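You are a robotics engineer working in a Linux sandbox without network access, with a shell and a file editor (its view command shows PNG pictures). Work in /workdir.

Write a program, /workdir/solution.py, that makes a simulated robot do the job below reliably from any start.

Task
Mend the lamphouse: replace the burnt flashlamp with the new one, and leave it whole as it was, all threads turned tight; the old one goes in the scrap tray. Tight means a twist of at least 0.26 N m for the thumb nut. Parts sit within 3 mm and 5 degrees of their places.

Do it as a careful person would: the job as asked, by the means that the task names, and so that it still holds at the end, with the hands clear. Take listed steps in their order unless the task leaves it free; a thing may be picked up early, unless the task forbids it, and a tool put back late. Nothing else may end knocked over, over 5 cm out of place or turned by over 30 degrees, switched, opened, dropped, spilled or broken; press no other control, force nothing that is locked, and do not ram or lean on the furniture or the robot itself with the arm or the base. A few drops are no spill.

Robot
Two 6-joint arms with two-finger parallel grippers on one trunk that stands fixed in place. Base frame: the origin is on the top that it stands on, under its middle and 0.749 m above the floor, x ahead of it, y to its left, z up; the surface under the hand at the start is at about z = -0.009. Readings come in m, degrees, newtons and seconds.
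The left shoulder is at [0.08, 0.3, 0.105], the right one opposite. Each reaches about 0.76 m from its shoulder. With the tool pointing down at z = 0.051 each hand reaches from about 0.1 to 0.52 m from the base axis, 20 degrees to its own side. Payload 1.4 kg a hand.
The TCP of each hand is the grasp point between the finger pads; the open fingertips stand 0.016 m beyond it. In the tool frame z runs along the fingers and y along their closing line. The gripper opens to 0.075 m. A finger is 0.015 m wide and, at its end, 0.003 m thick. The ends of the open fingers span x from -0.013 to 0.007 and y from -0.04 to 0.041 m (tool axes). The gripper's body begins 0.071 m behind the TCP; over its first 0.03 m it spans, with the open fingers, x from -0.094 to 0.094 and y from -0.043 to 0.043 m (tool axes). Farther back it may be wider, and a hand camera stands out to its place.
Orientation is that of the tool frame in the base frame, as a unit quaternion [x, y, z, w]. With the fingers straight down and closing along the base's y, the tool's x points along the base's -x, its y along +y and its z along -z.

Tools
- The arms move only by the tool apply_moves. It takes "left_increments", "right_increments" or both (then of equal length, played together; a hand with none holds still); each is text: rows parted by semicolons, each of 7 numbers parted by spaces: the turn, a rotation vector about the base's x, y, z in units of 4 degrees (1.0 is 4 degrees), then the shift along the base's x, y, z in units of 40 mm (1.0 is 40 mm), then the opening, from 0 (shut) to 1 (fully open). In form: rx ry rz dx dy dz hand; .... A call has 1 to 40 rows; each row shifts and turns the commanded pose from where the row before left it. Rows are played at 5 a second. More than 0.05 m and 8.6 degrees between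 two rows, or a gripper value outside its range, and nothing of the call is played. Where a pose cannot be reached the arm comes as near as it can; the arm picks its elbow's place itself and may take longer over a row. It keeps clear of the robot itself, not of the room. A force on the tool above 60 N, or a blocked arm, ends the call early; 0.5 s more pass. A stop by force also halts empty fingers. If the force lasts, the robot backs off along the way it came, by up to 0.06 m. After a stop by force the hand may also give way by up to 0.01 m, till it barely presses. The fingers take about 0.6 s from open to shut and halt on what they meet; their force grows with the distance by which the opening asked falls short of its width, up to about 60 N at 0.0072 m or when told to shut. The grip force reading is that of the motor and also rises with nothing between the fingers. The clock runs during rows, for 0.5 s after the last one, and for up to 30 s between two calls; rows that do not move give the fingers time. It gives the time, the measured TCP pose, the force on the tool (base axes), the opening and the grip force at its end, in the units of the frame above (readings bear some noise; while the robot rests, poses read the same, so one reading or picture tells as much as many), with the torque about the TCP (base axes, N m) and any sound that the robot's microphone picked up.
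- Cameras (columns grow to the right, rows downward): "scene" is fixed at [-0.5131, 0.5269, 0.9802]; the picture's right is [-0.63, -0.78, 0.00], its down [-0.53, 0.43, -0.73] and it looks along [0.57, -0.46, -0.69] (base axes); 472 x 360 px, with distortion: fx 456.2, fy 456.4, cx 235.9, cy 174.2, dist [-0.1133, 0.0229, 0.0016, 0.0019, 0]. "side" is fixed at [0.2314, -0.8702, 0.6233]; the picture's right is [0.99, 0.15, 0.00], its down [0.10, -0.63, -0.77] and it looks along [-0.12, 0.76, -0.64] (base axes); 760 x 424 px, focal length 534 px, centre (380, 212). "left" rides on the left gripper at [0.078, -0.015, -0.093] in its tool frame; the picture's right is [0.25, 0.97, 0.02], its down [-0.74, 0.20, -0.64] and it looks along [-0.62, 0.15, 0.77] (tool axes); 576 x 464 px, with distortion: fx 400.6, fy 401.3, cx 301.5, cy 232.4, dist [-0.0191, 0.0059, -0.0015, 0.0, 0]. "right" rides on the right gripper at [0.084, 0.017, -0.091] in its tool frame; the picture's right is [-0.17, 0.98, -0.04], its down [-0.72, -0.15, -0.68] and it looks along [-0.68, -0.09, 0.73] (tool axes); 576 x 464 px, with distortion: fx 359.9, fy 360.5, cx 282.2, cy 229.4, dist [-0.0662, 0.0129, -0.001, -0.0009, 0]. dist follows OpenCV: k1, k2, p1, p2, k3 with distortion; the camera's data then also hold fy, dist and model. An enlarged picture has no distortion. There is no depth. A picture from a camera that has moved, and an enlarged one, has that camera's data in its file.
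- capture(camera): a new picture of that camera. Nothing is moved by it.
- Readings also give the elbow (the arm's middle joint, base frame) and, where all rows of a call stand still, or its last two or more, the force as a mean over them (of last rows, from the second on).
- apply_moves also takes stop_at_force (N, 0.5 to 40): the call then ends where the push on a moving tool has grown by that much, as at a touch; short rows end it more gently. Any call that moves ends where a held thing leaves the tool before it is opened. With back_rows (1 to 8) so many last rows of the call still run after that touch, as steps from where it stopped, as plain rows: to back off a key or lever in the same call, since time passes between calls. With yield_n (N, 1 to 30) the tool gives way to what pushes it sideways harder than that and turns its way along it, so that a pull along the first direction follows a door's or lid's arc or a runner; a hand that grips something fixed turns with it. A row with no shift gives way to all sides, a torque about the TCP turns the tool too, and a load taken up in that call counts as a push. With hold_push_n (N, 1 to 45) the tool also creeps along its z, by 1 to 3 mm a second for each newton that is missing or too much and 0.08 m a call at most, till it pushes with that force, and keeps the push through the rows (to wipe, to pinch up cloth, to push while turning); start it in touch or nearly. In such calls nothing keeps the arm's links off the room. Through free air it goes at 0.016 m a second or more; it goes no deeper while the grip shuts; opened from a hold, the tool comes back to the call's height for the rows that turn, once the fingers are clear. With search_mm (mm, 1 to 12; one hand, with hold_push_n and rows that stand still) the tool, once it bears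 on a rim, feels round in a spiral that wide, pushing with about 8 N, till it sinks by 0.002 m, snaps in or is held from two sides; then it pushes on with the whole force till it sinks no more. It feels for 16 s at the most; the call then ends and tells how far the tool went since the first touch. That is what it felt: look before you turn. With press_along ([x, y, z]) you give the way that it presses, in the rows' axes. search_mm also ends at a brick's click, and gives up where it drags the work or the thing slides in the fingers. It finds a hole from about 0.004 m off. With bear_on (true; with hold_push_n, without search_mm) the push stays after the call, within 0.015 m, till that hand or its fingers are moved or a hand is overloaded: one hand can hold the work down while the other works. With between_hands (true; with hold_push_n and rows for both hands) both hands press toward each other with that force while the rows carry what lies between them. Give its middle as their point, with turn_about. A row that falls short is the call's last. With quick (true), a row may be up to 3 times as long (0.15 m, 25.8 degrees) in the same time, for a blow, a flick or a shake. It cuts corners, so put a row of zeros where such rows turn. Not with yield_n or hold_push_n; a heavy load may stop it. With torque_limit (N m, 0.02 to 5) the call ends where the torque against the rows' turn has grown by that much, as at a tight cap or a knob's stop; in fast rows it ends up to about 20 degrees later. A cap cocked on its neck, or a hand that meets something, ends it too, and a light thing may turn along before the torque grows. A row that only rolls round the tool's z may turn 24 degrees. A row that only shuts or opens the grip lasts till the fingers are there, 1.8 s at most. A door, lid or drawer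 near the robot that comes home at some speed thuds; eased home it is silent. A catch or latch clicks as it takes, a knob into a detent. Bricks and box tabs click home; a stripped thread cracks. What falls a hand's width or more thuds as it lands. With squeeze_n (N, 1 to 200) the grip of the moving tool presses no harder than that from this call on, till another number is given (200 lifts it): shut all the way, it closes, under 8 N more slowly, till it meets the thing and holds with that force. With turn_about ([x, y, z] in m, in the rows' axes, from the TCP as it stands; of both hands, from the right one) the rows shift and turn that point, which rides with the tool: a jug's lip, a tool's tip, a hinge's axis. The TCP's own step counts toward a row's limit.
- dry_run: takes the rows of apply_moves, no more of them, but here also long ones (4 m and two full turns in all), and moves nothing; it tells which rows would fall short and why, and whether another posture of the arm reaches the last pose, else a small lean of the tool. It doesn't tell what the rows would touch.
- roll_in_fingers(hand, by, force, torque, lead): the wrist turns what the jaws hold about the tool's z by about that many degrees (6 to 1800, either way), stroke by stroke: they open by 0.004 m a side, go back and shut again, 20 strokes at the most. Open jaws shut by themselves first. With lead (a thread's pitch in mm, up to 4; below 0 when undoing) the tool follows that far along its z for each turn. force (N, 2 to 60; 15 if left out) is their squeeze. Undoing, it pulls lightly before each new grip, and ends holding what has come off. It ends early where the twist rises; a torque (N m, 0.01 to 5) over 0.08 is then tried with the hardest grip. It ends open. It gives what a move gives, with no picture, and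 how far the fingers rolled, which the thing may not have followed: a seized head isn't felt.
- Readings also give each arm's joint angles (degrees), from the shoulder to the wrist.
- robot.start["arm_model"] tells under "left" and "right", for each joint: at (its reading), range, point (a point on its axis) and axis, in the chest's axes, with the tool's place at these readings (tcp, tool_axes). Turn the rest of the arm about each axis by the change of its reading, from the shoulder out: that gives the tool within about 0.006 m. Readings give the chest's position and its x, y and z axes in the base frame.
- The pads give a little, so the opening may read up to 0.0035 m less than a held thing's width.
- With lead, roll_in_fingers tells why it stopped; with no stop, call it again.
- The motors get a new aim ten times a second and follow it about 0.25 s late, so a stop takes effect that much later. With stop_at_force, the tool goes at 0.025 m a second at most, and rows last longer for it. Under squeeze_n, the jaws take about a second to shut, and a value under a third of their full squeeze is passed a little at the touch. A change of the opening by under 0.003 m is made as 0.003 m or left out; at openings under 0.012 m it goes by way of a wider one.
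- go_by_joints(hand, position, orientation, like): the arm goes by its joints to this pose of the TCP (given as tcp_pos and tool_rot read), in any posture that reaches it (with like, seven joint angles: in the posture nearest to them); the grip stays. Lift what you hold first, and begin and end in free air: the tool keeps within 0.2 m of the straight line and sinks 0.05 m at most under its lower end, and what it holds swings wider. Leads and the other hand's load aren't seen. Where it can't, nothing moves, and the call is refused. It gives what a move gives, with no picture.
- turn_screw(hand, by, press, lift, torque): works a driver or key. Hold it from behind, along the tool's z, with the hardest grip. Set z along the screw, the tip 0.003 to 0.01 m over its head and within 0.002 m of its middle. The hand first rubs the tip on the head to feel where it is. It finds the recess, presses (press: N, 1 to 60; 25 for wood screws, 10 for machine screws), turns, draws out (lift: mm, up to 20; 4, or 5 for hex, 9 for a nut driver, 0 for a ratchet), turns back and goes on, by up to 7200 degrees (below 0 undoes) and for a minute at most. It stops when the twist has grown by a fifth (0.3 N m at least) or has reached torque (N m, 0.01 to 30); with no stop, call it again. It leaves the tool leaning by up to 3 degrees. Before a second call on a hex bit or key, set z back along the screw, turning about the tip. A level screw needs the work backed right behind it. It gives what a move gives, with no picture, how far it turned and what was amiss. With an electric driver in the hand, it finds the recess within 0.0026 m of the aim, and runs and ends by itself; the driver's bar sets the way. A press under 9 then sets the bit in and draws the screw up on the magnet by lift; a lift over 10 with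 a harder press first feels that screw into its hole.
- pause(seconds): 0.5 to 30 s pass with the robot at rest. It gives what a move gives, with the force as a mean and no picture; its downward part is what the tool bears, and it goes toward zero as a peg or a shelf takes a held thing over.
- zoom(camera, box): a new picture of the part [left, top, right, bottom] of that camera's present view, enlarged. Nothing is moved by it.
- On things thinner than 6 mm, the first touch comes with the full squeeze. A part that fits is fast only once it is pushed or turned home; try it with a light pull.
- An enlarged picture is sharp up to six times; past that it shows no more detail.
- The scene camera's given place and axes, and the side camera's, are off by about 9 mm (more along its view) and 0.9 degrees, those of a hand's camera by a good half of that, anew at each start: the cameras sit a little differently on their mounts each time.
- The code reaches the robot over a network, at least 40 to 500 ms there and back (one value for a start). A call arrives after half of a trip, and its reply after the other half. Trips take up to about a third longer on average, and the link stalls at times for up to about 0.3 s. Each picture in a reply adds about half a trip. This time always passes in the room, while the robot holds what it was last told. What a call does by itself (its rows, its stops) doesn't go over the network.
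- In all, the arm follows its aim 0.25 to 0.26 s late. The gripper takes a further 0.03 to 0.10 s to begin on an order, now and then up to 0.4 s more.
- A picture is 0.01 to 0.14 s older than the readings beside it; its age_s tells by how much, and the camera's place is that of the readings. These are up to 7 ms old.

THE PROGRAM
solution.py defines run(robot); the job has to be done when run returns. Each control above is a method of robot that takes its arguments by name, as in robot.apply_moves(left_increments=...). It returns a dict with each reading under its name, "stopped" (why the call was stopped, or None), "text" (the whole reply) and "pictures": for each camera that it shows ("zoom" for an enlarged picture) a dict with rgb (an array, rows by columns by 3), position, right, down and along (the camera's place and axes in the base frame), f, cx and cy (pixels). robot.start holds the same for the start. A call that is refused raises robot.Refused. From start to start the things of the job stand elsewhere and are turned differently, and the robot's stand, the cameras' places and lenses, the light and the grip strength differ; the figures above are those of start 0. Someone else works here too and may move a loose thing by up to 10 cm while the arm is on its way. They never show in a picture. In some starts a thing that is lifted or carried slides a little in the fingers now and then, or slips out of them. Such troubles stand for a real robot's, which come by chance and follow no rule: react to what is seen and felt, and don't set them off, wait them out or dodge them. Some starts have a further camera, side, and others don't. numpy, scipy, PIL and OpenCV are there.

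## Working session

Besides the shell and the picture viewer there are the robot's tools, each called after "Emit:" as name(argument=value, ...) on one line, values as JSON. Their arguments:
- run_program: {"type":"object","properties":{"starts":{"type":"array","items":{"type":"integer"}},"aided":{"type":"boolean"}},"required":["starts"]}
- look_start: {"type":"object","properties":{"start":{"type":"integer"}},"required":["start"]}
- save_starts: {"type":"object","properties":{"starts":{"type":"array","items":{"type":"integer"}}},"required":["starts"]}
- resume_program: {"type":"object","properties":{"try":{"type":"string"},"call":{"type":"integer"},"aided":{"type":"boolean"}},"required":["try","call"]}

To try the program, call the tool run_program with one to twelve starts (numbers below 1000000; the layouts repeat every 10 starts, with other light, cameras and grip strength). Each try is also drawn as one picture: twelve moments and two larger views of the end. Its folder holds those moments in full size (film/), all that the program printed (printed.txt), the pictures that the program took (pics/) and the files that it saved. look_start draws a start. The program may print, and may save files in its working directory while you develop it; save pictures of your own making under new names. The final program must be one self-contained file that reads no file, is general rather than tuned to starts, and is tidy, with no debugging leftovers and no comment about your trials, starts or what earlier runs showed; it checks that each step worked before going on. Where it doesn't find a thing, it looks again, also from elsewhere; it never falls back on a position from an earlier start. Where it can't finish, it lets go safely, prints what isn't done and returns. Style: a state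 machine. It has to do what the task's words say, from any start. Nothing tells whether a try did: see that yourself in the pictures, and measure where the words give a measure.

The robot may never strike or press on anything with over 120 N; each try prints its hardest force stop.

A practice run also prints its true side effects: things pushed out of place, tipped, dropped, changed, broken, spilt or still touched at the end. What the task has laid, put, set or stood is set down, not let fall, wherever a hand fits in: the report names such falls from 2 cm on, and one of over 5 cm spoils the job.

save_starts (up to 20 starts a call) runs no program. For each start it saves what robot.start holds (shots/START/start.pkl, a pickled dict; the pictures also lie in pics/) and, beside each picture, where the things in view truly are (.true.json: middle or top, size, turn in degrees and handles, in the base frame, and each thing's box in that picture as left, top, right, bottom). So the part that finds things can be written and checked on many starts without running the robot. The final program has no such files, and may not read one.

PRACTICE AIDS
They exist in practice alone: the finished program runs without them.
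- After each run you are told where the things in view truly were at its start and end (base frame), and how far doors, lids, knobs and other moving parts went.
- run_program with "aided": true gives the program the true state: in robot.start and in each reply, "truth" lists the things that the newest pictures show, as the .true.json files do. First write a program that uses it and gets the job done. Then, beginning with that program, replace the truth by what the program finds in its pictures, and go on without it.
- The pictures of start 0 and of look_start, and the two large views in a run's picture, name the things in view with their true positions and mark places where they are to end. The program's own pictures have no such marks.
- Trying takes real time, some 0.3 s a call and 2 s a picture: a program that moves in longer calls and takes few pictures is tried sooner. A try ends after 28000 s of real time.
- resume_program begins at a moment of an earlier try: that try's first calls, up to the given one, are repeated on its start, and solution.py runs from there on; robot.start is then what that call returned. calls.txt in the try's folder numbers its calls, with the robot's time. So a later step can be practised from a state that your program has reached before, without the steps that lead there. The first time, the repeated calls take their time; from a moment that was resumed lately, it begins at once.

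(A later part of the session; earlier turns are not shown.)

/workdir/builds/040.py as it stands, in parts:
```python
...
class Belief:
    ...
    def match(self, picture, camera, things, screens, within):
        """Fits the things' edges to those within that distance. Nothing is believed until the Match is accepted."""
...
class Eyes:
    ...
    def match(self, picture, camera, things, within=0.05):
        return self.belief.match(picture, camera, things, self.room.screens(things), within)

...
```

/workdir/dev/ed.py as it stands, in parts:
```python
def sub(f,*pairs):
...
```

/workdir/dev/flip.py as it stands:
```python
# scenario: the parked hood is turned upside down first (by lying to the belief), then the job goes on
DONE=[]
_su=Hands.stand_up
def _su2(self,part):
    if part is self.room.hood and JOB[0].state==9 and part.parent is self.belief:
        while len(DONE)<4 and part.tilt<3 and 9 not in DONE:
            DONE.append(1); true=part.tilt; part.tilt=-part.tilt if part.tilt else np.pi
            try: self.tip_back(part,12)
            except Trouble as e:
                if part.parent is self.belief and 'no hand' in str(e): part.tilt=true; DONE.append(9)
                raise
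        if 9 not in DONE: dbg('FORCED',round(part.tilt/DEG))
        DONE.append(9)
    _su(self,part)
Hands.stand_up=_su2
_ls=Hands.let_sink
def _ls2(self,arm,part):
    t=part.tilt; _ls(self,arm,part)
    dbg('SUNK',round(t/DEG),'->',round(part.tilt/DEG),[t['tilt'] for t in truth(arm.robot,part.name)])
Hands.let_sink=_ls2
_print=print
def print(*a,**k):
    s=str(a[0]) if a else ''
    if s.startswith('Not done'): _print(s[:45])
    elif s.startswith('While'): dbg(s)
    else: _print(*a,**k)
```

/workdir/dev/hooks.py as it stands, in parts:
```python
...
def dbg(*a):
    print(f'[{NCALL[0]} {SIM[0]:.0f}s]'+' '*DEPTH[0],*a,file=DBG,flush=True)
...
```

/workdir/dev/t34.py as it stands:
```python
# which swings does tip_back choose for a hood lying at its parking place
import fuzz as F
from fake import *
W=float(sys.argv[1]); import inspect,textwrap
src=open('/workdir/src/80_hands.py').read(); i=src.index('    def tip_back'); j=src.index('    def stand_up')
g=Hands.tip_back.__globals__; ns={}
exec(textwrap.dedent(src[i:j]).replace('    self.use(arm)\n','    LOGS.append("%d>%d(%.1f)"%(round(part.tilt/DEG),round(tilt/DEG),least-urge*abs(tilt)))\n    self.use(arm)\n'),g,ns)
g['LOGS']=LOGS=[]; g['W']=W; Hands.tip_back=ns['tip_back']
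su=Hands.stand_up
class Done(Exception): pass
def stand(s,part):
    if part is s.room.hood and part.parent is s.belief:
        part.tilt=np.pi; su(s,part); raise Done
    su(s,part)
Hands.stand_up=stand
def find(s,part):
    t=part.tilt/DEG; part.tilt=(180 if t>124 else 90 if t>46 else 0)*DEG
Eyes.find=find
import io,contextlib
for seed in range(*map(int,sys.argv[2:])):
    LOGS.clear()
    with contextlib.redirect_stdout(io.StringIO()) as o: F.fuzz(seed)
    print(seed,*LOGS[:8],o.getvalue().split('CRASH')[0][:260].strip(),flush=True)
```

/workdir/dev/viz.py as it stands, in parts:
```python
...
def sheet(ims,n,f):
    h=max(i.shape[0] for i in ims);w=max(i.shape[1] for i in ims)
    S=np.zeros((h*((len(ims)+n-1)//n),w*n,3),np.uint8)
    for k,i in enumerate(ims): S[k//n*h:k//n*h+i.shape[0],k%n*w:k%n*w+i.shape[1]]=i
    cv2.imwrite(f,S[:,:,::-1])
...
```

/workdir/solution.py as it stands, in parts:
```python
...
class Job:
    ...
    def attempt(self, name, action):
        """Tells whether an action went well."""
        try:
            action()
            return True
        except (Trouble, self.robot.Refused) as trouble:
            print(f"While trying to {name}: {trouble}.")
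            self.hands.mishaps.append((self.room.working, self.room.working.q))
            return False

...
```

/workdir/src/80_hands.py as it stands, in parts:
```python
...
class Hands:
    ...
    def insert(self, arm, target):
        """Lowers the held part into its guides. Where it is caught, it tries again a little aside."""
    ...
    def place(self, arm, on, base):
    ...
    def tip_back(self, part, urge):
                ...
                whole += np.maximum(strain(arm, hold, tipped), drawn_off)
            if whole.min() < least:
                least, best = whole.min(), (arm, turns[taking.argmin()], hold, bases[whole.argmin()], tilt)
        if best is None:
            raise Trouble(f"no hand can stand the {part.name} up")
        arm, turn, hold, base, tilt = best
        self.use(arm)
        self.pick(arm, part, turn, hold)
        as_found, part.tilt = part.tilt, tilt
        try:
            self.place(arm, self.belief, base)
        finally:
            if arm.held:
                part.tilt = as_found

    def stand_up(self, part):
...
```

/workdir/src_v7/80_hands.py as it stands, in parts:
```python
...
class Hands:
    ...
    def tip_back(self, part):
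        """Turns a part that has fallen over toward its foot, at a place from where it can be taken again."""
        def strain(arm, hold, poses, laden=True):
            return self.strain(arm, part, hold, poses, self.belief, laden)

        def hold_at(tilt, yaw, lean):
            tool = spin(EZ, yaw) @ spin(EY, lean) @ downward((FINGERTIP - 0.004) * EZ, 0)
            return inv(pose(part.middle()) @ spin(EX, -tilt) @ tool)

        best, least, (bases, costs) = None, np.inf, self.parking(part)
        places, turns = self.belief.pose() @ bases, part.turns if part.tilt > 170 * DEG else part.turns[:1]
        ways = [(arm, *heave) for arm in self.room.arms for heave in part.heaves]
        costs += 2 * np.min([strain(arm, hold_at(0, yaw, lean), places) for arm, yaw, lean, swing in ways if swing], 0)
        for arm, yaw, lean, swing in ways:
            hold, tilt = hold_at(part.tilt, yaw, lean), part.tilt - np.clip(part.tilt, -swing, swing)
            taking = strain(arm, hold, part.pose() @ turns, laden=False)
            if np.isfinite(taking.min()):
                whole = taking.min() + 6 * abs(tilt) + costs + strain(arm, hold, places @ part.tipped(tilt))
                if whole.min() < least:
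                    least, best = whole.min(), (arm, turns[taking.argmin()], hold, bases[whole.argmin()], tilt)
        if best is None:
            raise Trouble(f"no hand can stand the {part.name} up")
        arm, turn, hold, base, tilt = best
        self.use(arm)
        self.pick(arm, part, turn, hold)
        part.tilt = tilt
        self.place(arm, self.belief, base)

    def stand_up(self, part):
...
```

```bash
cd /workdir; pkill -f t3[45].py; cat > /tmp/e.py <<'EOF'
exec(open('/workdir/dev/ed.py').read())
sub('80','''        part.tilt = tilt
        self.place(arm, self.belief, base)
''','''        as_found, part.tilt = part.tilt, tilt
        try:
            self.place(arm, self.belief, base)
        finally:
            if arm.held:
                part.tilt = as_found
''')
EOF
python3 /tmp/e.py; grep -n "def tip_back" -A48 src/80_hands.py; cd dev; (timeout 300 python3 t34.py 14 13 14 > /tmp/a.txt 2>&1 &); timeout 300 python3 t34.py 14 10 31 20; sleep 20; cat /tmp/a.txt; cd ..; python3 dev/build.py dev/hooks.py dev/flip.py STOP=10; python3 dev/smoke.py
```

```text
355:    def tip_back(self, part, urge):
356-        """Turns a part that has fallen over toward its foot, at a place from where it can be taken again.
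357-
358-        The greater the urge, the more awkward a posture is put up with to turn it far."""
359-        def strain(arm, hold, poses, laden=True):
360-            return self.strain(arm, part, hold, poses, self.belief, laden)
361-
362-        def hold_at(tilt, yaw, lean):
363-            tool = spin(EZ, yaw) @ spin(EY, lean) @ downward((FINGERTIP - 0.004) * EZ, 0)
364-            return inv(pose(part.middle()) @ spin(EX, -tilt) @ tool)
365-
366-        best, least, (bases, costs) = None, np.inf, self.parking(part)
367-        places, turns = self.belief.pose() @ bases, part.turns if part.tilt > 170 * DEG else part.turns[:1]
368-        ways = [(arm, *heave) for arm in self.room.arms for heave in part.heaves]
369-        costs += 2 * np.min([strain(arm, hold_at(0, yaw, lean), places) for arm, yaw, lean, swing in ways if swing], 0)
370-        for arm, yaw, lean, swing in ways:
371-            hold, tilt = hold_at(part.tilt, yaw, lean), part.tilt - np.clip(part.tilt, -swing, swing)
372-            taking = strain(arm, hold, part.pose() @ turns, laden=False)
373-            whole, tipped = taking.min() + urge * abs(tilt) + costs, places @ part.tipped(tilt)
374-            if whole.min() < least:
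375-                drawn_off = strain(arm, raised(hold, 0.035), tipped, laden=False)
376-                whole += np.maximum(strain(arm, hold, tipped), drawn_off)
377-            if whole.min() < least:
378-                least, best = whole.min(), (arm, turns[taking.argmin()], hold, bases[whole.argmin()], tilt)
379-        if best is None:
380-            raise Trouble(f"no hand can stand the {part.name} up")
381-        arm, turn, hold, base, tilt = best
382-        self.use(arm)
383-        self.pick(arm, part, turn, hold)
384-        as_found, part.tilt = part.tilt, tilt
385-        try:
386-            self.place(arm, self.belief, base)
387-        finally:
388-            if arm.held:
389-                part.tilt = as_found
390-
391-    def stand_up(self, part):
392-        for urge in (6, 6, 12, 18, 24):
393-            if part.tilt:
394-                self.tip_back(part, urge)
395-        if part.tilt:
396-            raise Trouble(f"the {part.name} doesn't stand up")
397-
398-    def bring(self, part, on, bases, costs=0):
399-        """Takes a part to one of these places, by way of the table if no hand reaches both ends."""
400-        if part.parent in self.room.arms:
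401-            if not part.tilt and self.deliver(part.parent, on, bases, costs):
402-                return
403-            self.set_aside(part.parent)
10 180>135(2.7) 180>145(2.4) 180>119(5.7) 180>135(4.9) 180>145(3.6) 180>119(6.4) 90>29(6.3) 10 FAIL 49s low -1 harsh 6 slip 1 | fit the reflector hood: there is no free way for the right hand.
30 180>135(3.2) 180>119(4.6) 90>29(4.5) 30 FAIL 28s low 12 harsh 7 slip 2 |
built for run 40
sim 0.0 calls 9 real 0 cpu 1
smoke ok after 10 calls
```

```bash
sleep 100; cat /tmp/a.txt; pkill -f t34.py; true
```

```text
13 180>145(2.4) 180>145(5.2) 180>119(9.7) 180>145(2.9) 180>145(3.1) 180>145(4.5) 180>119(10.3) 180>145(4.1) 13 FAIL 117s low 6 harsh 2 slip 15 | fit the reflector hood: there is no free way for the left hand. fit the reflector hood: there is no free way for the left hand. fit the reflector hood: there is no free way for the left hand. fit the reflector hood: there i
```

Emit:
run_program(starts=[110,111,112,113,114,115,116,117], aided=true)

```text
start 110: the program ran to its end; ended at 953 s after 694 calls; force stops 0; side effects: none; picture: runs/040_start110/film.png
truly, at the start (base frame, m): lamphouse body middle [0.197, -0.145, 0.033], turned -71.0 degrees; new flashlamp middle [0.114, 0.125, 0.012], turned 58.0 degrees; reflector hood middle [0.197, -0.145, 0.04], turned -71.0 degrees; clamp plate middle [0.197, -0.145, 0.064], turned -71.0 degrees; thumb nut middle [0.169, -0.062, 0.073], turned 103.0 degrees; thumb nut middle [0.226, -0.227, 0.072], turned -31.0 degrees; scrap top [0.269, -0.371, -0.005], turned -78.0 degrees; scrap tray middle [0.269, -0.371, 0.005], turned -78.0 degrees; leaflet middle [0.379, -0.069, 0.124], turned -81.0 degrees; leaflet middle [0.567, 0.015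, 0.124], turned 99.0 degrees; lamp cradle middle [0.114, 0.125, 0.001], turned -122.0 degrees; white flat box left lid wing middle [0.705, 0.168, -0.007], turned to 0.0 degrees (shut 90.0, open 0.0); cage parts tray middle [0.528, 0.611, 0.008], turned -81.0 degrees; white flat box lid flap middle [0.782, 0.275, -0.007], turned to 0.0 degrees (shut 90.0, open 0.0); white flat box left back ear middle [0.711, 0.062, -0.007], turned to 0.0 degrees (shut 90.0, open 0.0); white flat box lid middle [0.796, 0.179, -0.007], turned to 0.0 degrees (shut 90.0, open 0.0)
truly, at the end (base frame, m): lamphouse body middle [0.197, -0.145, 0.033], turned -71.0 degrees; new flashlamp middle [0.197, -0.146, 0.04], turned 109.0 degrees; reflector hood middle [0.197, -0.145, 0.04], turned -72.0 degrees; clamp plate middle [0.188, 0.09, 0.0], turned -121.0 degrees; thumb nut middle [0.19, 0.233, -0.001], turned -32.0 degrees; thumb nut middle [0.369, -0.437, -0.001], turned 136.0 degrees; burnt flashlamp middle [0.277, -0.369, 0.001], turned 102.0 degrees; scrap top [0.269, -0.371, -0.005], turned -78.0 degrees; leaflet middle [0.379, -0.069, 0.124], turned -81.0 degrees; scrap tray middle [0.269, -0.371, 0.005], turned -78.0 degrees; lamp cradle middle [0.113, 0.126, 0.001], turned -121.0 degrees; leaflet middle [0.567, 0.015, 0.124], turned 99.0 degrees; cage parts tray middle [0.528, 0.611, 0.008], turned -81.0 degrees
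truly, parts that move: white flat box left lid wing turns from 90 (shut) to 0 (open) degrees: 0 at the start, 0 to 0 on the way, 0 at the end; white flat box lid flap turns from 90 (shut) to 0 (open) degrees: 0 at the start, 0 to 0 on the way, 0 at the end; white flat box left back ear turns from 90 (shut) to 0 (open) degrees: 0 at the start, 0 to 0 on the way, 0 at the end; white flat box lid turns from 90 (shut) to 0 (open) degrees: 0 at the start, 0 to 0 on the way, 0 at the end; white flat box left front ear turns from 90 (shut) to 0 (open) degrees: -0 at the start, -0 to -0 on the way, -0 at the end; white flat box left side turns from 90 (shut) to 0 (open) degrees: -0 at the start, -0 to -0 on the way, -0 at the end
sim 952.3 calls 694 real 1062 cpu 74

start 111: the program ran to its end; ended at 933 s after 718 calls; force stops 0; side effects: none; picture: runs/040_start111/film.png
truly, at the start (base frame, m): lamphouse body middle [0.182, 0.236, 0.028], turned -112.0 degrees; new flashlamp middle [0.244, 0.429, 0.009], turned 28.0 degrees; reflector hood middle [0.182, 0.236, 0.035], turned -112.0 degrees; clamp plate middle [0.182, 0.236, 0.057], turned -112.0 degrees; thumb nut middle [0.211, 0.309, 0.063], turned -112.0 degrees; thumb nut middle [0.152, 0.163, 0.064], turned 12.0 degrees; scrap top [0.163, -0.085, -0.006], turned -101.0 degrees; leaflet middle [0.378, 0.164, 0.123], turned -102.0 degrees; lamp cradle middle [0.244, 0.428, 0.0], turned -152.0 degrees; leaflet middle [0.584, 0.177, 0.123], turned 78.0 degrees; white tray middle [0.669, -0.435, 0.004], turned 78.0 degrees; scrap tray middle [0.163, -0.085, 0.004], turned -101.0 degrees; grating case middle [0.742, -0.183, 0.004], turned 161.0 degrees; white flat box left front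 ear middle [0.69, -0.039, -0.008], turned to -0.0 degrees (shut 90.0, open 0.0); white flat box inner wall middle [0.778, -0.117, -0.008], turned to 0.0 degrees (shut 90.0, open 0.0)
truly, at the end (base frame, m): lamphouse body middle [0.181, 0.236, 0.028], turned -112.0 degrees; new flashlamp middle [0.182, 0.236, 0.035], turned -112.0 degrees; reflector hood middle [0.181, 0.237, 0.035], turned -112.0 degrees; clamp plate middle [0.141, 0.078, -0.001], turned -31.0 degrees; thumb nut middle [0.261, 0.354, -0.002], turned -95.0 degrees; thumb nut middle [0.22, 0.107, -0.002], turned 158.0 degrees; burnt flashlamp middle [0.162, -0.084, 0.0], turned -102.0 degrees; scrap top [0.163, -0.085, -0.006], turned -101.0 degrees; leaflet middle [0.378, 0.164, 0.123], turned -102.0 degrees; yellow coax plug middle [0.04, -0.433, -0.002], turned -102.0 degrees; lamp cradle middle [0.242, 0.429, 0.0], turned -153.0 degrees; yellow coax plug middle [0.029, -0.483, -0.002], turned -102.0 degrees; yellow coax lead middle [-0.067, -0.437, -0.007]; scrap tray middle [0.163, -0.085, 0.004], turned -101.0 degrees; leaflet middle [0.584, 0.177, 0.123], turned 78.0 degrees
truly, parts that move: white flat box left front ear turns from 90 (shut) to 0 (open) degrees: -0 at the start, -0 to -0 on the way, -0 at the end; white flat box inner wall turns from 90 (shut) to 0 (open) degrees: 0 at the start, 0 to 0 on the way, 0 at the end
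sim 933.0 calls 718 real 1074 cpu 55

start 112: the program ran to its end; ended at 1028 s after 763 calls; force stops 0; side effects: none; picture: runs/040_start112/film.png
truly, at the start (base frame, m): lamphouse body middle [0.153, 0.0, 0.036], turned -82.0 degrees; new flashlamp middle [0.186, 0.252, 0.015], turned 129.0 degrees; reflector hood middle [0.153, 0.0, 0.044], turned -82.0 degrees; clamp plate middle [0.153, 0.0, 0.068], turned -82.0 degrees; thumb nut middle [0.14, 0.089, 0.078], turned -164.0 degrees; thumb nut middle [0.166, -0.088, 0.077], turned 45.0 degrees; scrap top [0.239, -0.321, -0.002], turned -78.0 degrees; lamp cradle middle [0.187, 0.252, 0.004], turned -51.0 degrees; scrap tray middle [0.239, -0.321, 0.007], turned -78.0 degrees; leaflet middle [0.353, -0.034, 0.127], turned -81.0 degrees; leaflet middle [0.541, 0.052, 0.127], turned 99.0 degrees; yellow coax plug middle [0.252, -0.712, 0.001], turned -81.0 degrees; cage parts tray middle [0.443, 0.607, 0.012], turned -112.0 degrees; yellow coax plug middle [0.26, -0.763, 0.001], turned -81.0 degrees; white flat box left lid wing middle [0.677, 0.206, -0.005], turned to 0.0 degrees (shut 90.0, open 0.0); yellow coax lead middle [0.154, -0.754, -0.003]
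truly, at the end (base frame, m): lamphouse body middle [0.152, 0.0, 0.036], turned -82.0 degrees; new flashlamp middle [0.152, 0.0, 0.044], turned 98.0 degrees; reflector hood middle [0.152, -0.001, 0.044], turned -82.0 degrees; clamp plate middle [0.406, -0.345, 0.003], turned -133.0 degrees; thumb nut middle [0.309, 0.339, 0.002], turned 69.0 degrees; thumb nut middle [0.16, -0.174, 0.002], turned 43.0 degrees; burnt flashlamp middle [0.238, -0.321, 0.004], turned -77.0 degrees; scrap top [0.237, -0.323, -0.002], turned -77.0 degrees; leaflet middle [0.353, -0.034, 0.127], turned -81.0 degrees; scrap tray middle [0.237, -0.323, 0.007], turned -77.0 degrees; lamp cradle middle [0.185, 0.251, 0.004], turned -50.0 degrees; yellow coax plug middle [0.252, -0.712, 0.001], turned -81.0 degrees; yellow coax lead middle [0.154, -0.754, -0.003]; yellow coax plug middle [0.26, -0.763, 0.001], turned -81.0 degrees; leaflet middle [0.541, 0.052, 0.127], turned 99.0 degrees
truly, parts that move: white flat box left lid wing turns from 90 (shut) to 0 (open) degrees: 0 at the start, 0 to 0 on the way, 0 at the end; white flat box left front ear turns from 90 (shut) to 0 (open) degrees: -0 at the start, -0 to -0 on the way, -0 at the end
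sim 1027.9 calls 763 real 1130 cpu 70

start 113: the program ran to its end; ended at 1110 s after 700 calls; force stops 0; side effects: none; picture: runs/040_start113/film.png
truly, at the start (base frame, m): lamphouse body middle [0.16, 0.123, 0.04], turned -100.0 degrees; new flashlamp middle [0.212, 0.374, 0.018], turned 72.0 degrees; reflector hood middle [0.16, 0.123, 0.048], turned -100.0 degrees; clamp plate middle [0.16, 0.123, 0.073], turned -100.0 degrees; thumb nut middle [0.175, 0.213, 0.082], turned 171.0 degrees; thumb nut middle [0.145, 0.033, 0.08], turned -100.0 degrees; scrap top [0.18, -0.135, 0.0], turned -96.0 degrees; lamp cradle middle [0.213, 0.374, 0.007], turned -108.0 degrees; leaflet middle [0.389, 0.102, 0.129], turned -101.0 degrees; scrap tray middle [0.18, -0.135, 0.01], turned -96.0 degrees; leaflet middle [0.595, 0.117, 0.129], turned 79.0 degrees; white flat box left front ear middle [0.703, -0.098, -0.002], turned to -0.0 degrees (shut 90.0, open 0.0); white tray middle [0.67, -0.544, 0.011], turned 52.0 degrees; grating case middle [0.774, -0.256, 0.011], turned -160.0 degrees; yellow coax plug middle [0.057, -0.498, 0.003], turned -101.0 degrees; white flat box inner wall middle [0.792, -0.174, -0.002], turned to 0.0 degrees (shut 90.0, open 0.0)
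truly, at the end (base frame, m): lamphouse body middle [0.16, 0.123, 0.04], turned -100.0 degrees; new flashlamp middle [0.16, 0.123, 0.048], turned -100.0 degrees; reflector hood middle [0.16, 0.124, 0.048], turned -100.0 degrees; clamp plate middle [0.407, 0.411, 0.006], turned 22.0 degrees; thumb nut middle [0.25, 0.088, 0.005], turned -150.0 degrees; thumb nut middle [0.38, 0.478, 0.005], turned 75.0 degrees; burnt flashlamp middle [0.178, -0.136, 0.007], turned -97.0 degrees; scrap top [0.18, -0.134, 0.0], turned -96.0 degrees; yellow coax plug middle [0.057, -0.498, 0.003], turned -101.0 degrees; yellow coax plug middle [0.047, -0.549, 0.003], turned -101.0 degrees; leaflet middle [0.389, 0.102, 0.129], turned -101.0 degrees; lamp cradle middle [0.211, 0.374, 0.007], turned -108.0 degrees; yellow coax lead middle [-0.05, -0.503, -0.001]; scrap tray middle [0.18, -0.134, 0.01], turned -96.0 degrees; leaflet middle [0.595, 0.117, 0.129], turned 79.0 degrees
truly, parts that move: white flat box left front ear turns from 90 (shut) to 0 (open) degrees: -0 at the start, -0 to -0 on the way, -0 at the end; white flat box inner wall turns from 90 (shut) to 0 (open) degrees: 0 at the start, 0 to 0 on the way, 0 at the end
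sim 1109.8 calls 700 real 1223 cpu 71

start 114: the program ran to its end; ended at 1079 s after 803 calls; force stops 0; side effects: none; picture: runs/040_start114/film.png
truly, at the start (base frame, m): 
truly, at the end (base frame, m): lamphouse body middle [0.217, 0.112, 0.035], turned -97.0 degrees; new flashlamp middle [0.217, 0.111, 0.042], turned -96.0 degrees; reflector hood middle [0.217, 0.111, 0.042], turned 83.0 degrees; clamp plate middle [0.427, 0.334, 0.005], turned 22.0 degrees; thumb nut middle [0.208, 0.342, 0.004], turned 82.0 degrees; thumb nut middle [0.393, 0.401, 0.004], turned 42.0 degrees; burnt flashlamp middle [0.189, -0.205, 0.006], turned -95.0 degrees; leaflet middle [0.389, 0.035, 0.129], turned -100.0 degrees; lamp cradle middle [0.274, 0.338, 0.006], turned -102.0 degrees; scrap tray middle [0.189, -0.206, 0.009], turned -94.0 degrees; leaflet middle [0.594, 0.057, 0.129], turned 80.0 degrees
truly, parts that move: white flat box left front ear turns from 90 (shut) to 0 (open) degrees: -0 at the start, -0 to -0 on the way, -0 at the end
sim 1079.1 calls 803 real 1152 cpu 76

start 115: the program ran to its end; ended at 1166 s after 839 calls; force stops 0; side effects: none; picture: runs/040_start115/film.png
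truly, at the start (base frame, m): lamphouse body middle [0.186, 0.088, 0.034], turned -91.0 degrees; new flashlamp middle [0.187, 0.361, 0.015], turned 99.0 degrees; reflector hood middle [0.186, 0.089, 0.041], turned -91.0 degrees; clamp plate middle [0.186, 0.089, 0.063], turned -91.0 degrees; thumb nut middle [0.188, 0.169, 0.069], turned -91.0 degrees; thumb nut middle [0.185, 0.008, 0.07], turned 151.0 degrees; scrap top [0.206, -0.189, 0.0], turned -92.0 degrees; lamp cradle middle [0.187, 0.361, 0.005], turned -81.0 degrees; scrap tray middle [0.206, -0.189, 0.01], turned -92.0 degrees; leaflet middle [0.378, 0.084, 0.128], turned -92.0 degrees; leaflet middle [0.579, 0.13, 0.128], turned 88.0 degrees; yellow coax plug middle [0.144, -0.561, 0.003], turned -92.0 degrees; white flat box left front ear middle [0.72, -0.065, -0.003], turned to -0.0 degrees (shut 90.0, open 0.0); white tray middle [0.765, -0.458, 0.011], turned 88.0 degrees
truly, at the end (base frame, m): lamphouse body middle [0.186, 0.088, 0.034], turned -91.0 degrees; new flashlamp middle [0.186, 0.088, 0.041], turned -91.0 degrees; reflector hood middle [0.187, 0.089, 0.041], turned -91.0 degrees; clamp plate middle [0.34, 0.38, 0.004], turned 3.0 degrees; thumb nut middle [0.268, 0.442, 0.003], turned -6.0 degrees; thumb nut middle [0.211, 0.232, 0.003], turned -109.0 degrees; burnt flashlamp middle [0.207, -0.188, 0.006], turned -93.0 degrees; scrap top [0.206, -0.189, 0.0], turned -92.0 degrees; leaflet middle [0.378, 0.084, 0.128], turned -92.0 degrees; lamp cradle middle [0.183, 0.36, 0.005], turned -81.0 degrees; scrap tray middle [0.206, -0.189, 0.01], turned -92.0 degrees; leaflet middle [0.579, 0.13, 0.128], turned 88.0 degrees
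truly, parts that move: white flat box left front ear turns from 90 (shut) to 0 (open) degrees: -0 at the start, -0 to -0 on the way, -0 at the end; white flat box left side turns from 90 (shut) to 0 (open) degrees: -0 at the start, -0 to -0 on the way, -0 at the end
sim 1166.1 calls 839 real 1294 cpu 98

start 116: the program ran to its end; ended at 2675 s after 1901 calls; force stops 0; side effects: none; picture: runs/040_start116/film.png
truly, at the start (base frame, m): lamphouse body middle [0.231, 0.127, 0.038], turned -105.0 degrees; new flashlamp middle [0.25, 0.413, 0.016], turned 79.0 degrees; reflector hood middle [0.231, 0.127, 0.046], turned -105.0 degrees; clamp plate middle [0.231, 0.127, 0.071], turned -105.0 degrees; thumb nut middle [0.254, 0.215, 0.078], turned -105.0 degrees; thumb nut middle [0.208, 0.039, 0.079], turned -126.0 degrees; scrap top [0.189, -0.157, -0.001], turned -94.0 degrees; lamp cradle middle [0.251, 0.412, 0.006], turned -101.0 degrees; leaflet middle [0.395, 0.089, 0.127], turned -101.0 degrees; scrap tray middle [0.189, -0.157, 0.009], turned -94.0 degrees; leaflet middle [0.6, 0.105, 0.127], turned 79.0 degrees; white flat box left front ear middle [0.71, -0.109, -0.004], turned to -0.0 degrees (shut 90.0, open 0.0); grating case middle [0.783, -0.252, 0.008], turned 172.0 degrees; yellow coax plug middle [0.067, -0.513, 0.002], turned -101.0 degrees; white tray middle [0.742, -0.517, 0.011], turned 112.0 degrees; white flat box inner wall middle [0.799, -0.185, -0.004], turned to 0.0 degrees (shut 90.0, open 0.0)
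truly, at the end (base frame, m): 
truly, parts that move: white flat box left front ear turns from 90 (shut) to 0 (open) degrees: -0 at the start, -0 to -0 on the way, -0 at the end; white flat box inner wall turns from 90 (shut) to 0 (open) degrees: 0 at the start, 0 to 0 on the way, 0 at the end
Not done: fit the reflector hood; fit the cla
sim 2674.9 calls 1901 real 3295 cpu 124

start 117: the program ran to its end; ended at 1332 s after 813 calls; force stops 0; side effects: none; picture: runs/040_start117/film.png
truly, at the start (base frame, m): lamphouse body middle [0.135, 0.062, 0.032], turned -102.0 degrees; new flashlamp middle [0.196, 0.397, 0.011], turned 110.0 degrees; reflector hood middle [0.135, 0.062, 0.04], turned -102.0 degrees; clamp plate middle [0.135, 0.062, 0.064], turned -102.0 degrees; thumb nut middle [0.154, 0.147, 0.071], turned -102.0 degrees; thumb nut middle [0.116, -0.024, 0.072], turned 102.0 degrees; lamp cradle middle [0.196, 0.396, 0.001], turned -70.0 degrees; scrap tray middle [0.207, -0.234, 0.005], turned -93.0 degrees; leaflet middle [0.373, 0.061, 0.123], turned -91.0 degrees; leaflet middle [0.573, 0.112, 0.123], turned 89.0 degrees; yellow coax plug middle [0.155, -0.59, -0.002], turned -91.0 degrees; white tray middle [0.773, -0.471, 0.007], turned 89.0 degrees; grating case middle [0.814, -0.25, 0.005], turned 125.0 degrees; yellow coax plug middle [0.154, -0.642, -0.002], turned -91.0 degrees
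truly, at the end (base frame, m): lamphouse body middle [0.135, 0.062, 0.032], turned -102.0 degrees; new flashlamp middle [0.135, 0.061, 0.04], turned -103.0 degrees; reflector hood middle [0.134, 0.061, 0.04], turned -102.0 degrees; clamp plate middle [0.34, 0.374, 0.0], turned -35.0 degrees; thumb nut middle [0.213, 0.229, -0.001], turned 22.0 degrees; thumb nut middle [0.188, -0.099, -0.001], turned 167.0 degrees; burnt flashlamp middle [0.207, -0.235, 0.001], turned -92.0 degrees; scrap top [0.207, -0.234, -0.005], turned -93.0 degrees; lamp cradle middle [0.195, 0.396, 0.001], turned -70.0 degrees; leaflet middle [0.373, 0.061, 0.123], turned -91.0 degrees; scrap tray middle [0.207, -0.234, 0.005], turned -93.0 degrees
truly, parts that move: white flat box left front ear turns from 90 (shut) to 0 (open) degrees: -0 at the start, -0 to -0 on the way, -0 at the end; white flat box inner wall turns from 90 (shut) to 0 (open) degrees: 0 at the start, 0 to 0 on the way, 0 at the end
sim 1331.1 calls 813 real 1360 cpu 86
```

```bash
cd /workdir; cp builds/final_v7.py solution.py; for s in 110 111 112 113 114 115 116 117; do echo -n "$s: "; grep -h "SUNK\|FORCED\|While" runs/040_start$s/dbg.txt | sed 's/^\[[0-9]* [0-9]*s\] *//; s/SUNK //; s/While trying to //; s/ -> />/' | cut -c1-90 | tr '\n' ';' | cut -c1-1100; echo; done
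```

```text
110: 119>-90 [90];29>180 [];FORCED 180;119>90 [90];29>0 [0];

111: 119>-90 [90];29>180 [];FORCED 180;119>90 [90];29>0 [0];

112: 145>0 [0];135>0 [0];135>0 [0];135>0 [0];FORCED 0;

113: 145>0 [0];145>0 [0];145>0 [0];145>0 [0];FORCED 0;

114: 135>-90 [90];29>-90 [90];29>-90 [90];29>180 [180];FORCED 180;119>90 [90];29>0 [0];

115: 119>-90 [90];29>180 [180];FORCED 180;119>-90 [90];-45>180 [];119>90 [90];29>0 [0];

116: 135>-90 [90];29>-90 [90];29>-90 [90];45>180 [180];FORCED 180;119>-90 [90];-55>0 [];fit the reflector hood: the reflector hood doesn't go into its place.;fit the reflector hood: the reflector hood doesn't go into its place.;fit the reflector hood: the reflector hood doesn't go into its place.;fit the reflector hood: the reflector hood doesn't go into its place.;fit the reflector hood: the reflector hood doesn't go into its place.;

117: 119>0 [0];119>-90 [90];29>-90 [90];29>-90 [90];FORCED -90;-45>0 [0];fit the reflector hood: the aim has moved.;
```

```bash
cd /workdir; for s in 115 116; do echo == $s; grep -n "SUNK" runs/040_start$s/dbg.txt; done; python3 - <<'EOF'
import re
for s,which in ((115,[2]),(116,[4,5])):
    L=open(f'/workdir/runs/040_start{s}/dbg.txt').read().splitlines(); idx=[i for i,l in enumerate(L) if 'SUNK' in l]
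    for w in which:
        print('--',s,L[idx[w]])
        rows={}
        for l in L[idx[w]-45:idx[w]]:
            m=re.match(r'\[(\d+) .*~fit \w+ (\S+) z=(\S+) .*hood=(\S+)',l)
            if m: rows.setdefault(m[1],[]).append(m[4])
        for k,v in rows.items(): print(k,*v)
EOF
sed -n 60,100p dev/hooks.py | cut -c1-200; ls runs/040_start116 | head -12
```

```text
== 115
567:[502 727s]    SUNK 119 -> -90 [90]
642:[567 811s]    SUNK 29 -> 180 [180]
710:[621 884s]    SUNK 119 -> -90 [90]
785:[687 971s]    SUNK -45 -> 180 []
848:[740 1039s]    SUNK 119 -> 90 [90]
923:[791 1109s]    SUNK 29 -> 0 [0]
== 116
531:[482 744s]    SUNK 135 -> -90 [90]
596:[532 820s]    SUNK 29 -> -90 [90]
651:[578 891s]    SUNK 29 -> -90 [90]
710:[623 961s]    SUNK 45 -> 180 [180]
770:[674 1042s]    SUNK 119 -> -90 [90]
829:[728 1122s]    SUNK -55 -> 0 []
-- 115 [621 884s]    SUNK 119 -> -90 [90]
609 0.99/25 0.96/28 0.99/25 0.79/28 0.17/32 0.20/28 0.12/33 0.18/28 0.11/14 0.36/18 0.23/20 0.47/18 0.40/19 0.49/22 0.57/20 0.47/23
613 0.42/46 0.61/46 0.63/49 0.25/46
617 0.61/43 0.84/52 0.84/45 0.49/51
621 0.43/47 0.83/57 0.91/50 0.56/56
-- 116 [674 1042s]    SUNK 119 -> -90 [90]
640 0.96/24
645 0.94/24
662 0.72/33 0.97/35 0.99/34 0.70/34 0.62/32 0.96/32 0.96/38 0.59/36
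666 0.36/47 0.47/47 0.68/50 0.48/47
670 0.41/48 0.91/51 0.72/58 0.57/57
674 0.27/48 0.94/59 0.91/51 0.50/58
-- 116 [728 1122s]    SUNK -55 -> 0 []
694 0.87/22
699 0.86/22
716 0.92/29 0.54/30 0.51/38 0.88/37 0.85/31 0.73/27 0.75/32 0.97/32
720 0.67/30 0.58/21 0.41/21 0.80/20
724 0.99/46 0.51/40 0.43/55 0.91/42
728 0.98/48 0.59/49 0.44/50 0.99/49
            for _,ls,_ in d.values():
                for px,su in ls:
                    for p,v in zip(px,su): cv2.circle(im,tuple(int(round(x*8)) for x in p),6,(0,255,0) if v>0.2 else (255,0,255),-1,cv2.LINE_AA,3)
            cv2.putText(im,f'{NCALL[0]} '+' '.join(v[2] for v in d.values()),(3,12),0,0.38,(255,255,0),1)
            cv2.imwrite(f'o{NCALL[0]:04d}{camera.name[0]}.jpg',im[:,:,::-1],[cv2.IMWRITE_JPEG_QUALITY,85])
    return m
Belief.match=_m
_trace(Eyes,'overview','inspect','acquaint','find','survey','take_vantage')
_trace(Eyes,'spot',after=lambda r,s,v,t,*a:(t.pose()[:3,3]/MM,round(bearing(t.pose()[:,0])/DEG)) if r else '')
_trace(Room,'go','rest')
_trace(Hands,'approach','refind','straddle','pick','lay','insert','release','back_off','place','bring','set_aside')
_trace(Hands,'clasp',after=lambda r,s,a,p:'gap %.1f of %.1f'%(a.gap/MM,p.width*p.scale()/MM))
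_trace(Hands,'adopt',after=lambda r,s,a,p,t,h:f'hold {_mm(offset(spin(EX,np.pi),a.hold()))} q {a.q/DEG}')
_trace(Hands,'draw_up',after=lambda r,s,a,*x,**k:'push %.1f'%a.push())
_trace(Hands,'touch_down',after=lambda r,a,t:f'push {a.push():.1f} off {_mm(offset(t,a.pose()))}')
_trace(Hands,'wriggle',after=lambda r,a,*x,**k:f'z {a.pose()[2,3]/MM:.1f}')
_trace(Arm,'settle',after=lambda r,a,t,**k:_mm(offset(t,a.pose())))
_trace(Spanner,'undo','run_down','draw_to','regrip','loosen')
_trace(Spanner,'let_go',after=lambda r,s:'')
def _body(rb):
    return ['TRUE %s %s tilt %s'%(np.round(np.array(t['centre'][:2])/MM),t['yaw'],t['tilt']) for t in truth(rb,'lamphouse body')]
_trace(Spanner,'check_stand',after=lambda r,s:'swing %.1f %s'%(s.swing()/DEG,_body(s.arm.robot)))
_trace(Hands,'drag',after=lambda r,a,t:f'off {_mm(offset(t,a.pose()))} lead {(a.aim-a.q-a.sag)/DEG}')
_trace(Job,'set_straight',after=lambda r,j,*a:f'off {_mm(offset(j.home,j.room.body.pose()))} {_body(j.robot)}')
_trace(Hands,'shove','seek','tip_back','let_sink','abandon')
def _tr(t,rb):
    ts=truth(rb,TRUE.get(t.name,t.name)); c=apply(t.pose(),t.middle())
    b=min(ts,key=lambda u:norm(u['centre']-c)) if ts else None
    return f"tilt {t.tilt/DEG:.0f} at {np.round(c/MM)}"+(f" TRUE tilt {b['tilt']} d {np.round((c-b['centre'])/MM)}" if b else '')
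_trace(Eyes,'study',after=lambda r,s,a,t:_tr(t,a.robot))
_trace(Eyes,'propped',after=lambda r,s,a,t,*p:'pitch %.0f roll %.0f'%tuple(np.arcsin(t.pose()[2,:2])/DEG))
_trace(Spanner,'alone','braced',after=lambda r,s,*a:f'{s.arm.side} {s.low/DEG:.0f}..{s.high/DEG:.0f}')
_trace(Spanner,'turn',after=lambda r,s,*a,**k:f'{r} angle {s.angle/DEG:.0f} h {s.height()/MM:.2f} tw {s.twist():.2f} ({s.torques()[0]:.2f} {s.torques()[1]:.2f}) gap {s.arm.gap/MM:.1f} off {_mm(offset(
class _P(_pk.Pickler):
    def persistent_id(s,o):
        if isinstance(o,Rec): return 'robot'
        if isinstance(o,np.ndarray) and o.ndim==3 and o.dtype==np.float32 and o.size>1e5: return 'nothing'
        if isinstance(o,type) and globals().get(o.__name__) is o and o.__module__==Belief.__module__: return o.__name__
def save_state(obj,name):
    with open(name,'wb') as f: _P(f).dump(obj)
def load_state(robot,raw):
calls.txt
dbg.txt
film
film.png
log.pkl
o0007l.jpg
o0009l.jpg
o0011r.jpg
o0013r.jpg
o0018l.jpg
o0018r.jpg
o0018s.jpg
```

```bash
cd /workdir; rm -f view/m.png; python3 - <<'EOF'
import sys,cv2,glob
sys.path.insert(0,'/workdir/dev')
from viz import sheet
ims=[cv2.resize(cv2.imread(glob.glob(f'runs/040_start{s}/o{n:04d}?.jpg')[0])[:,:,::-1],(432,348),interpolation=cv2.INTER_AREA) for s,n in [(115,613),(115,617),(115,621),(116,666),(116,670),(116,674),(116,720),(116,724),(116,728)]]
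sheet(ims,3,'view/m.png')
EOF
cat src/30_vision.py | sed -n 1,175p | grep -n "def \|class " 
```

```text
3:def looks_like(rgb, stuff):
20:class Picture:
23:    def __init__(self, data, gain=None):
37:    def project(self, points):
48:    def rays(self, pixels):
54:    def shows(self, pixels, margin=3):
57:    def colours(self, pixels):
62:def first_hit(placed, rays):
73:class Outline:
79:    def __init__(self, picture, solid, T, placed):
115:    def search(self, reach):
144:    def slopes(self, changes):
151:    def support(self):
157:def align(slopes, place, strength, weight, prior_mean, starts, widths):
```

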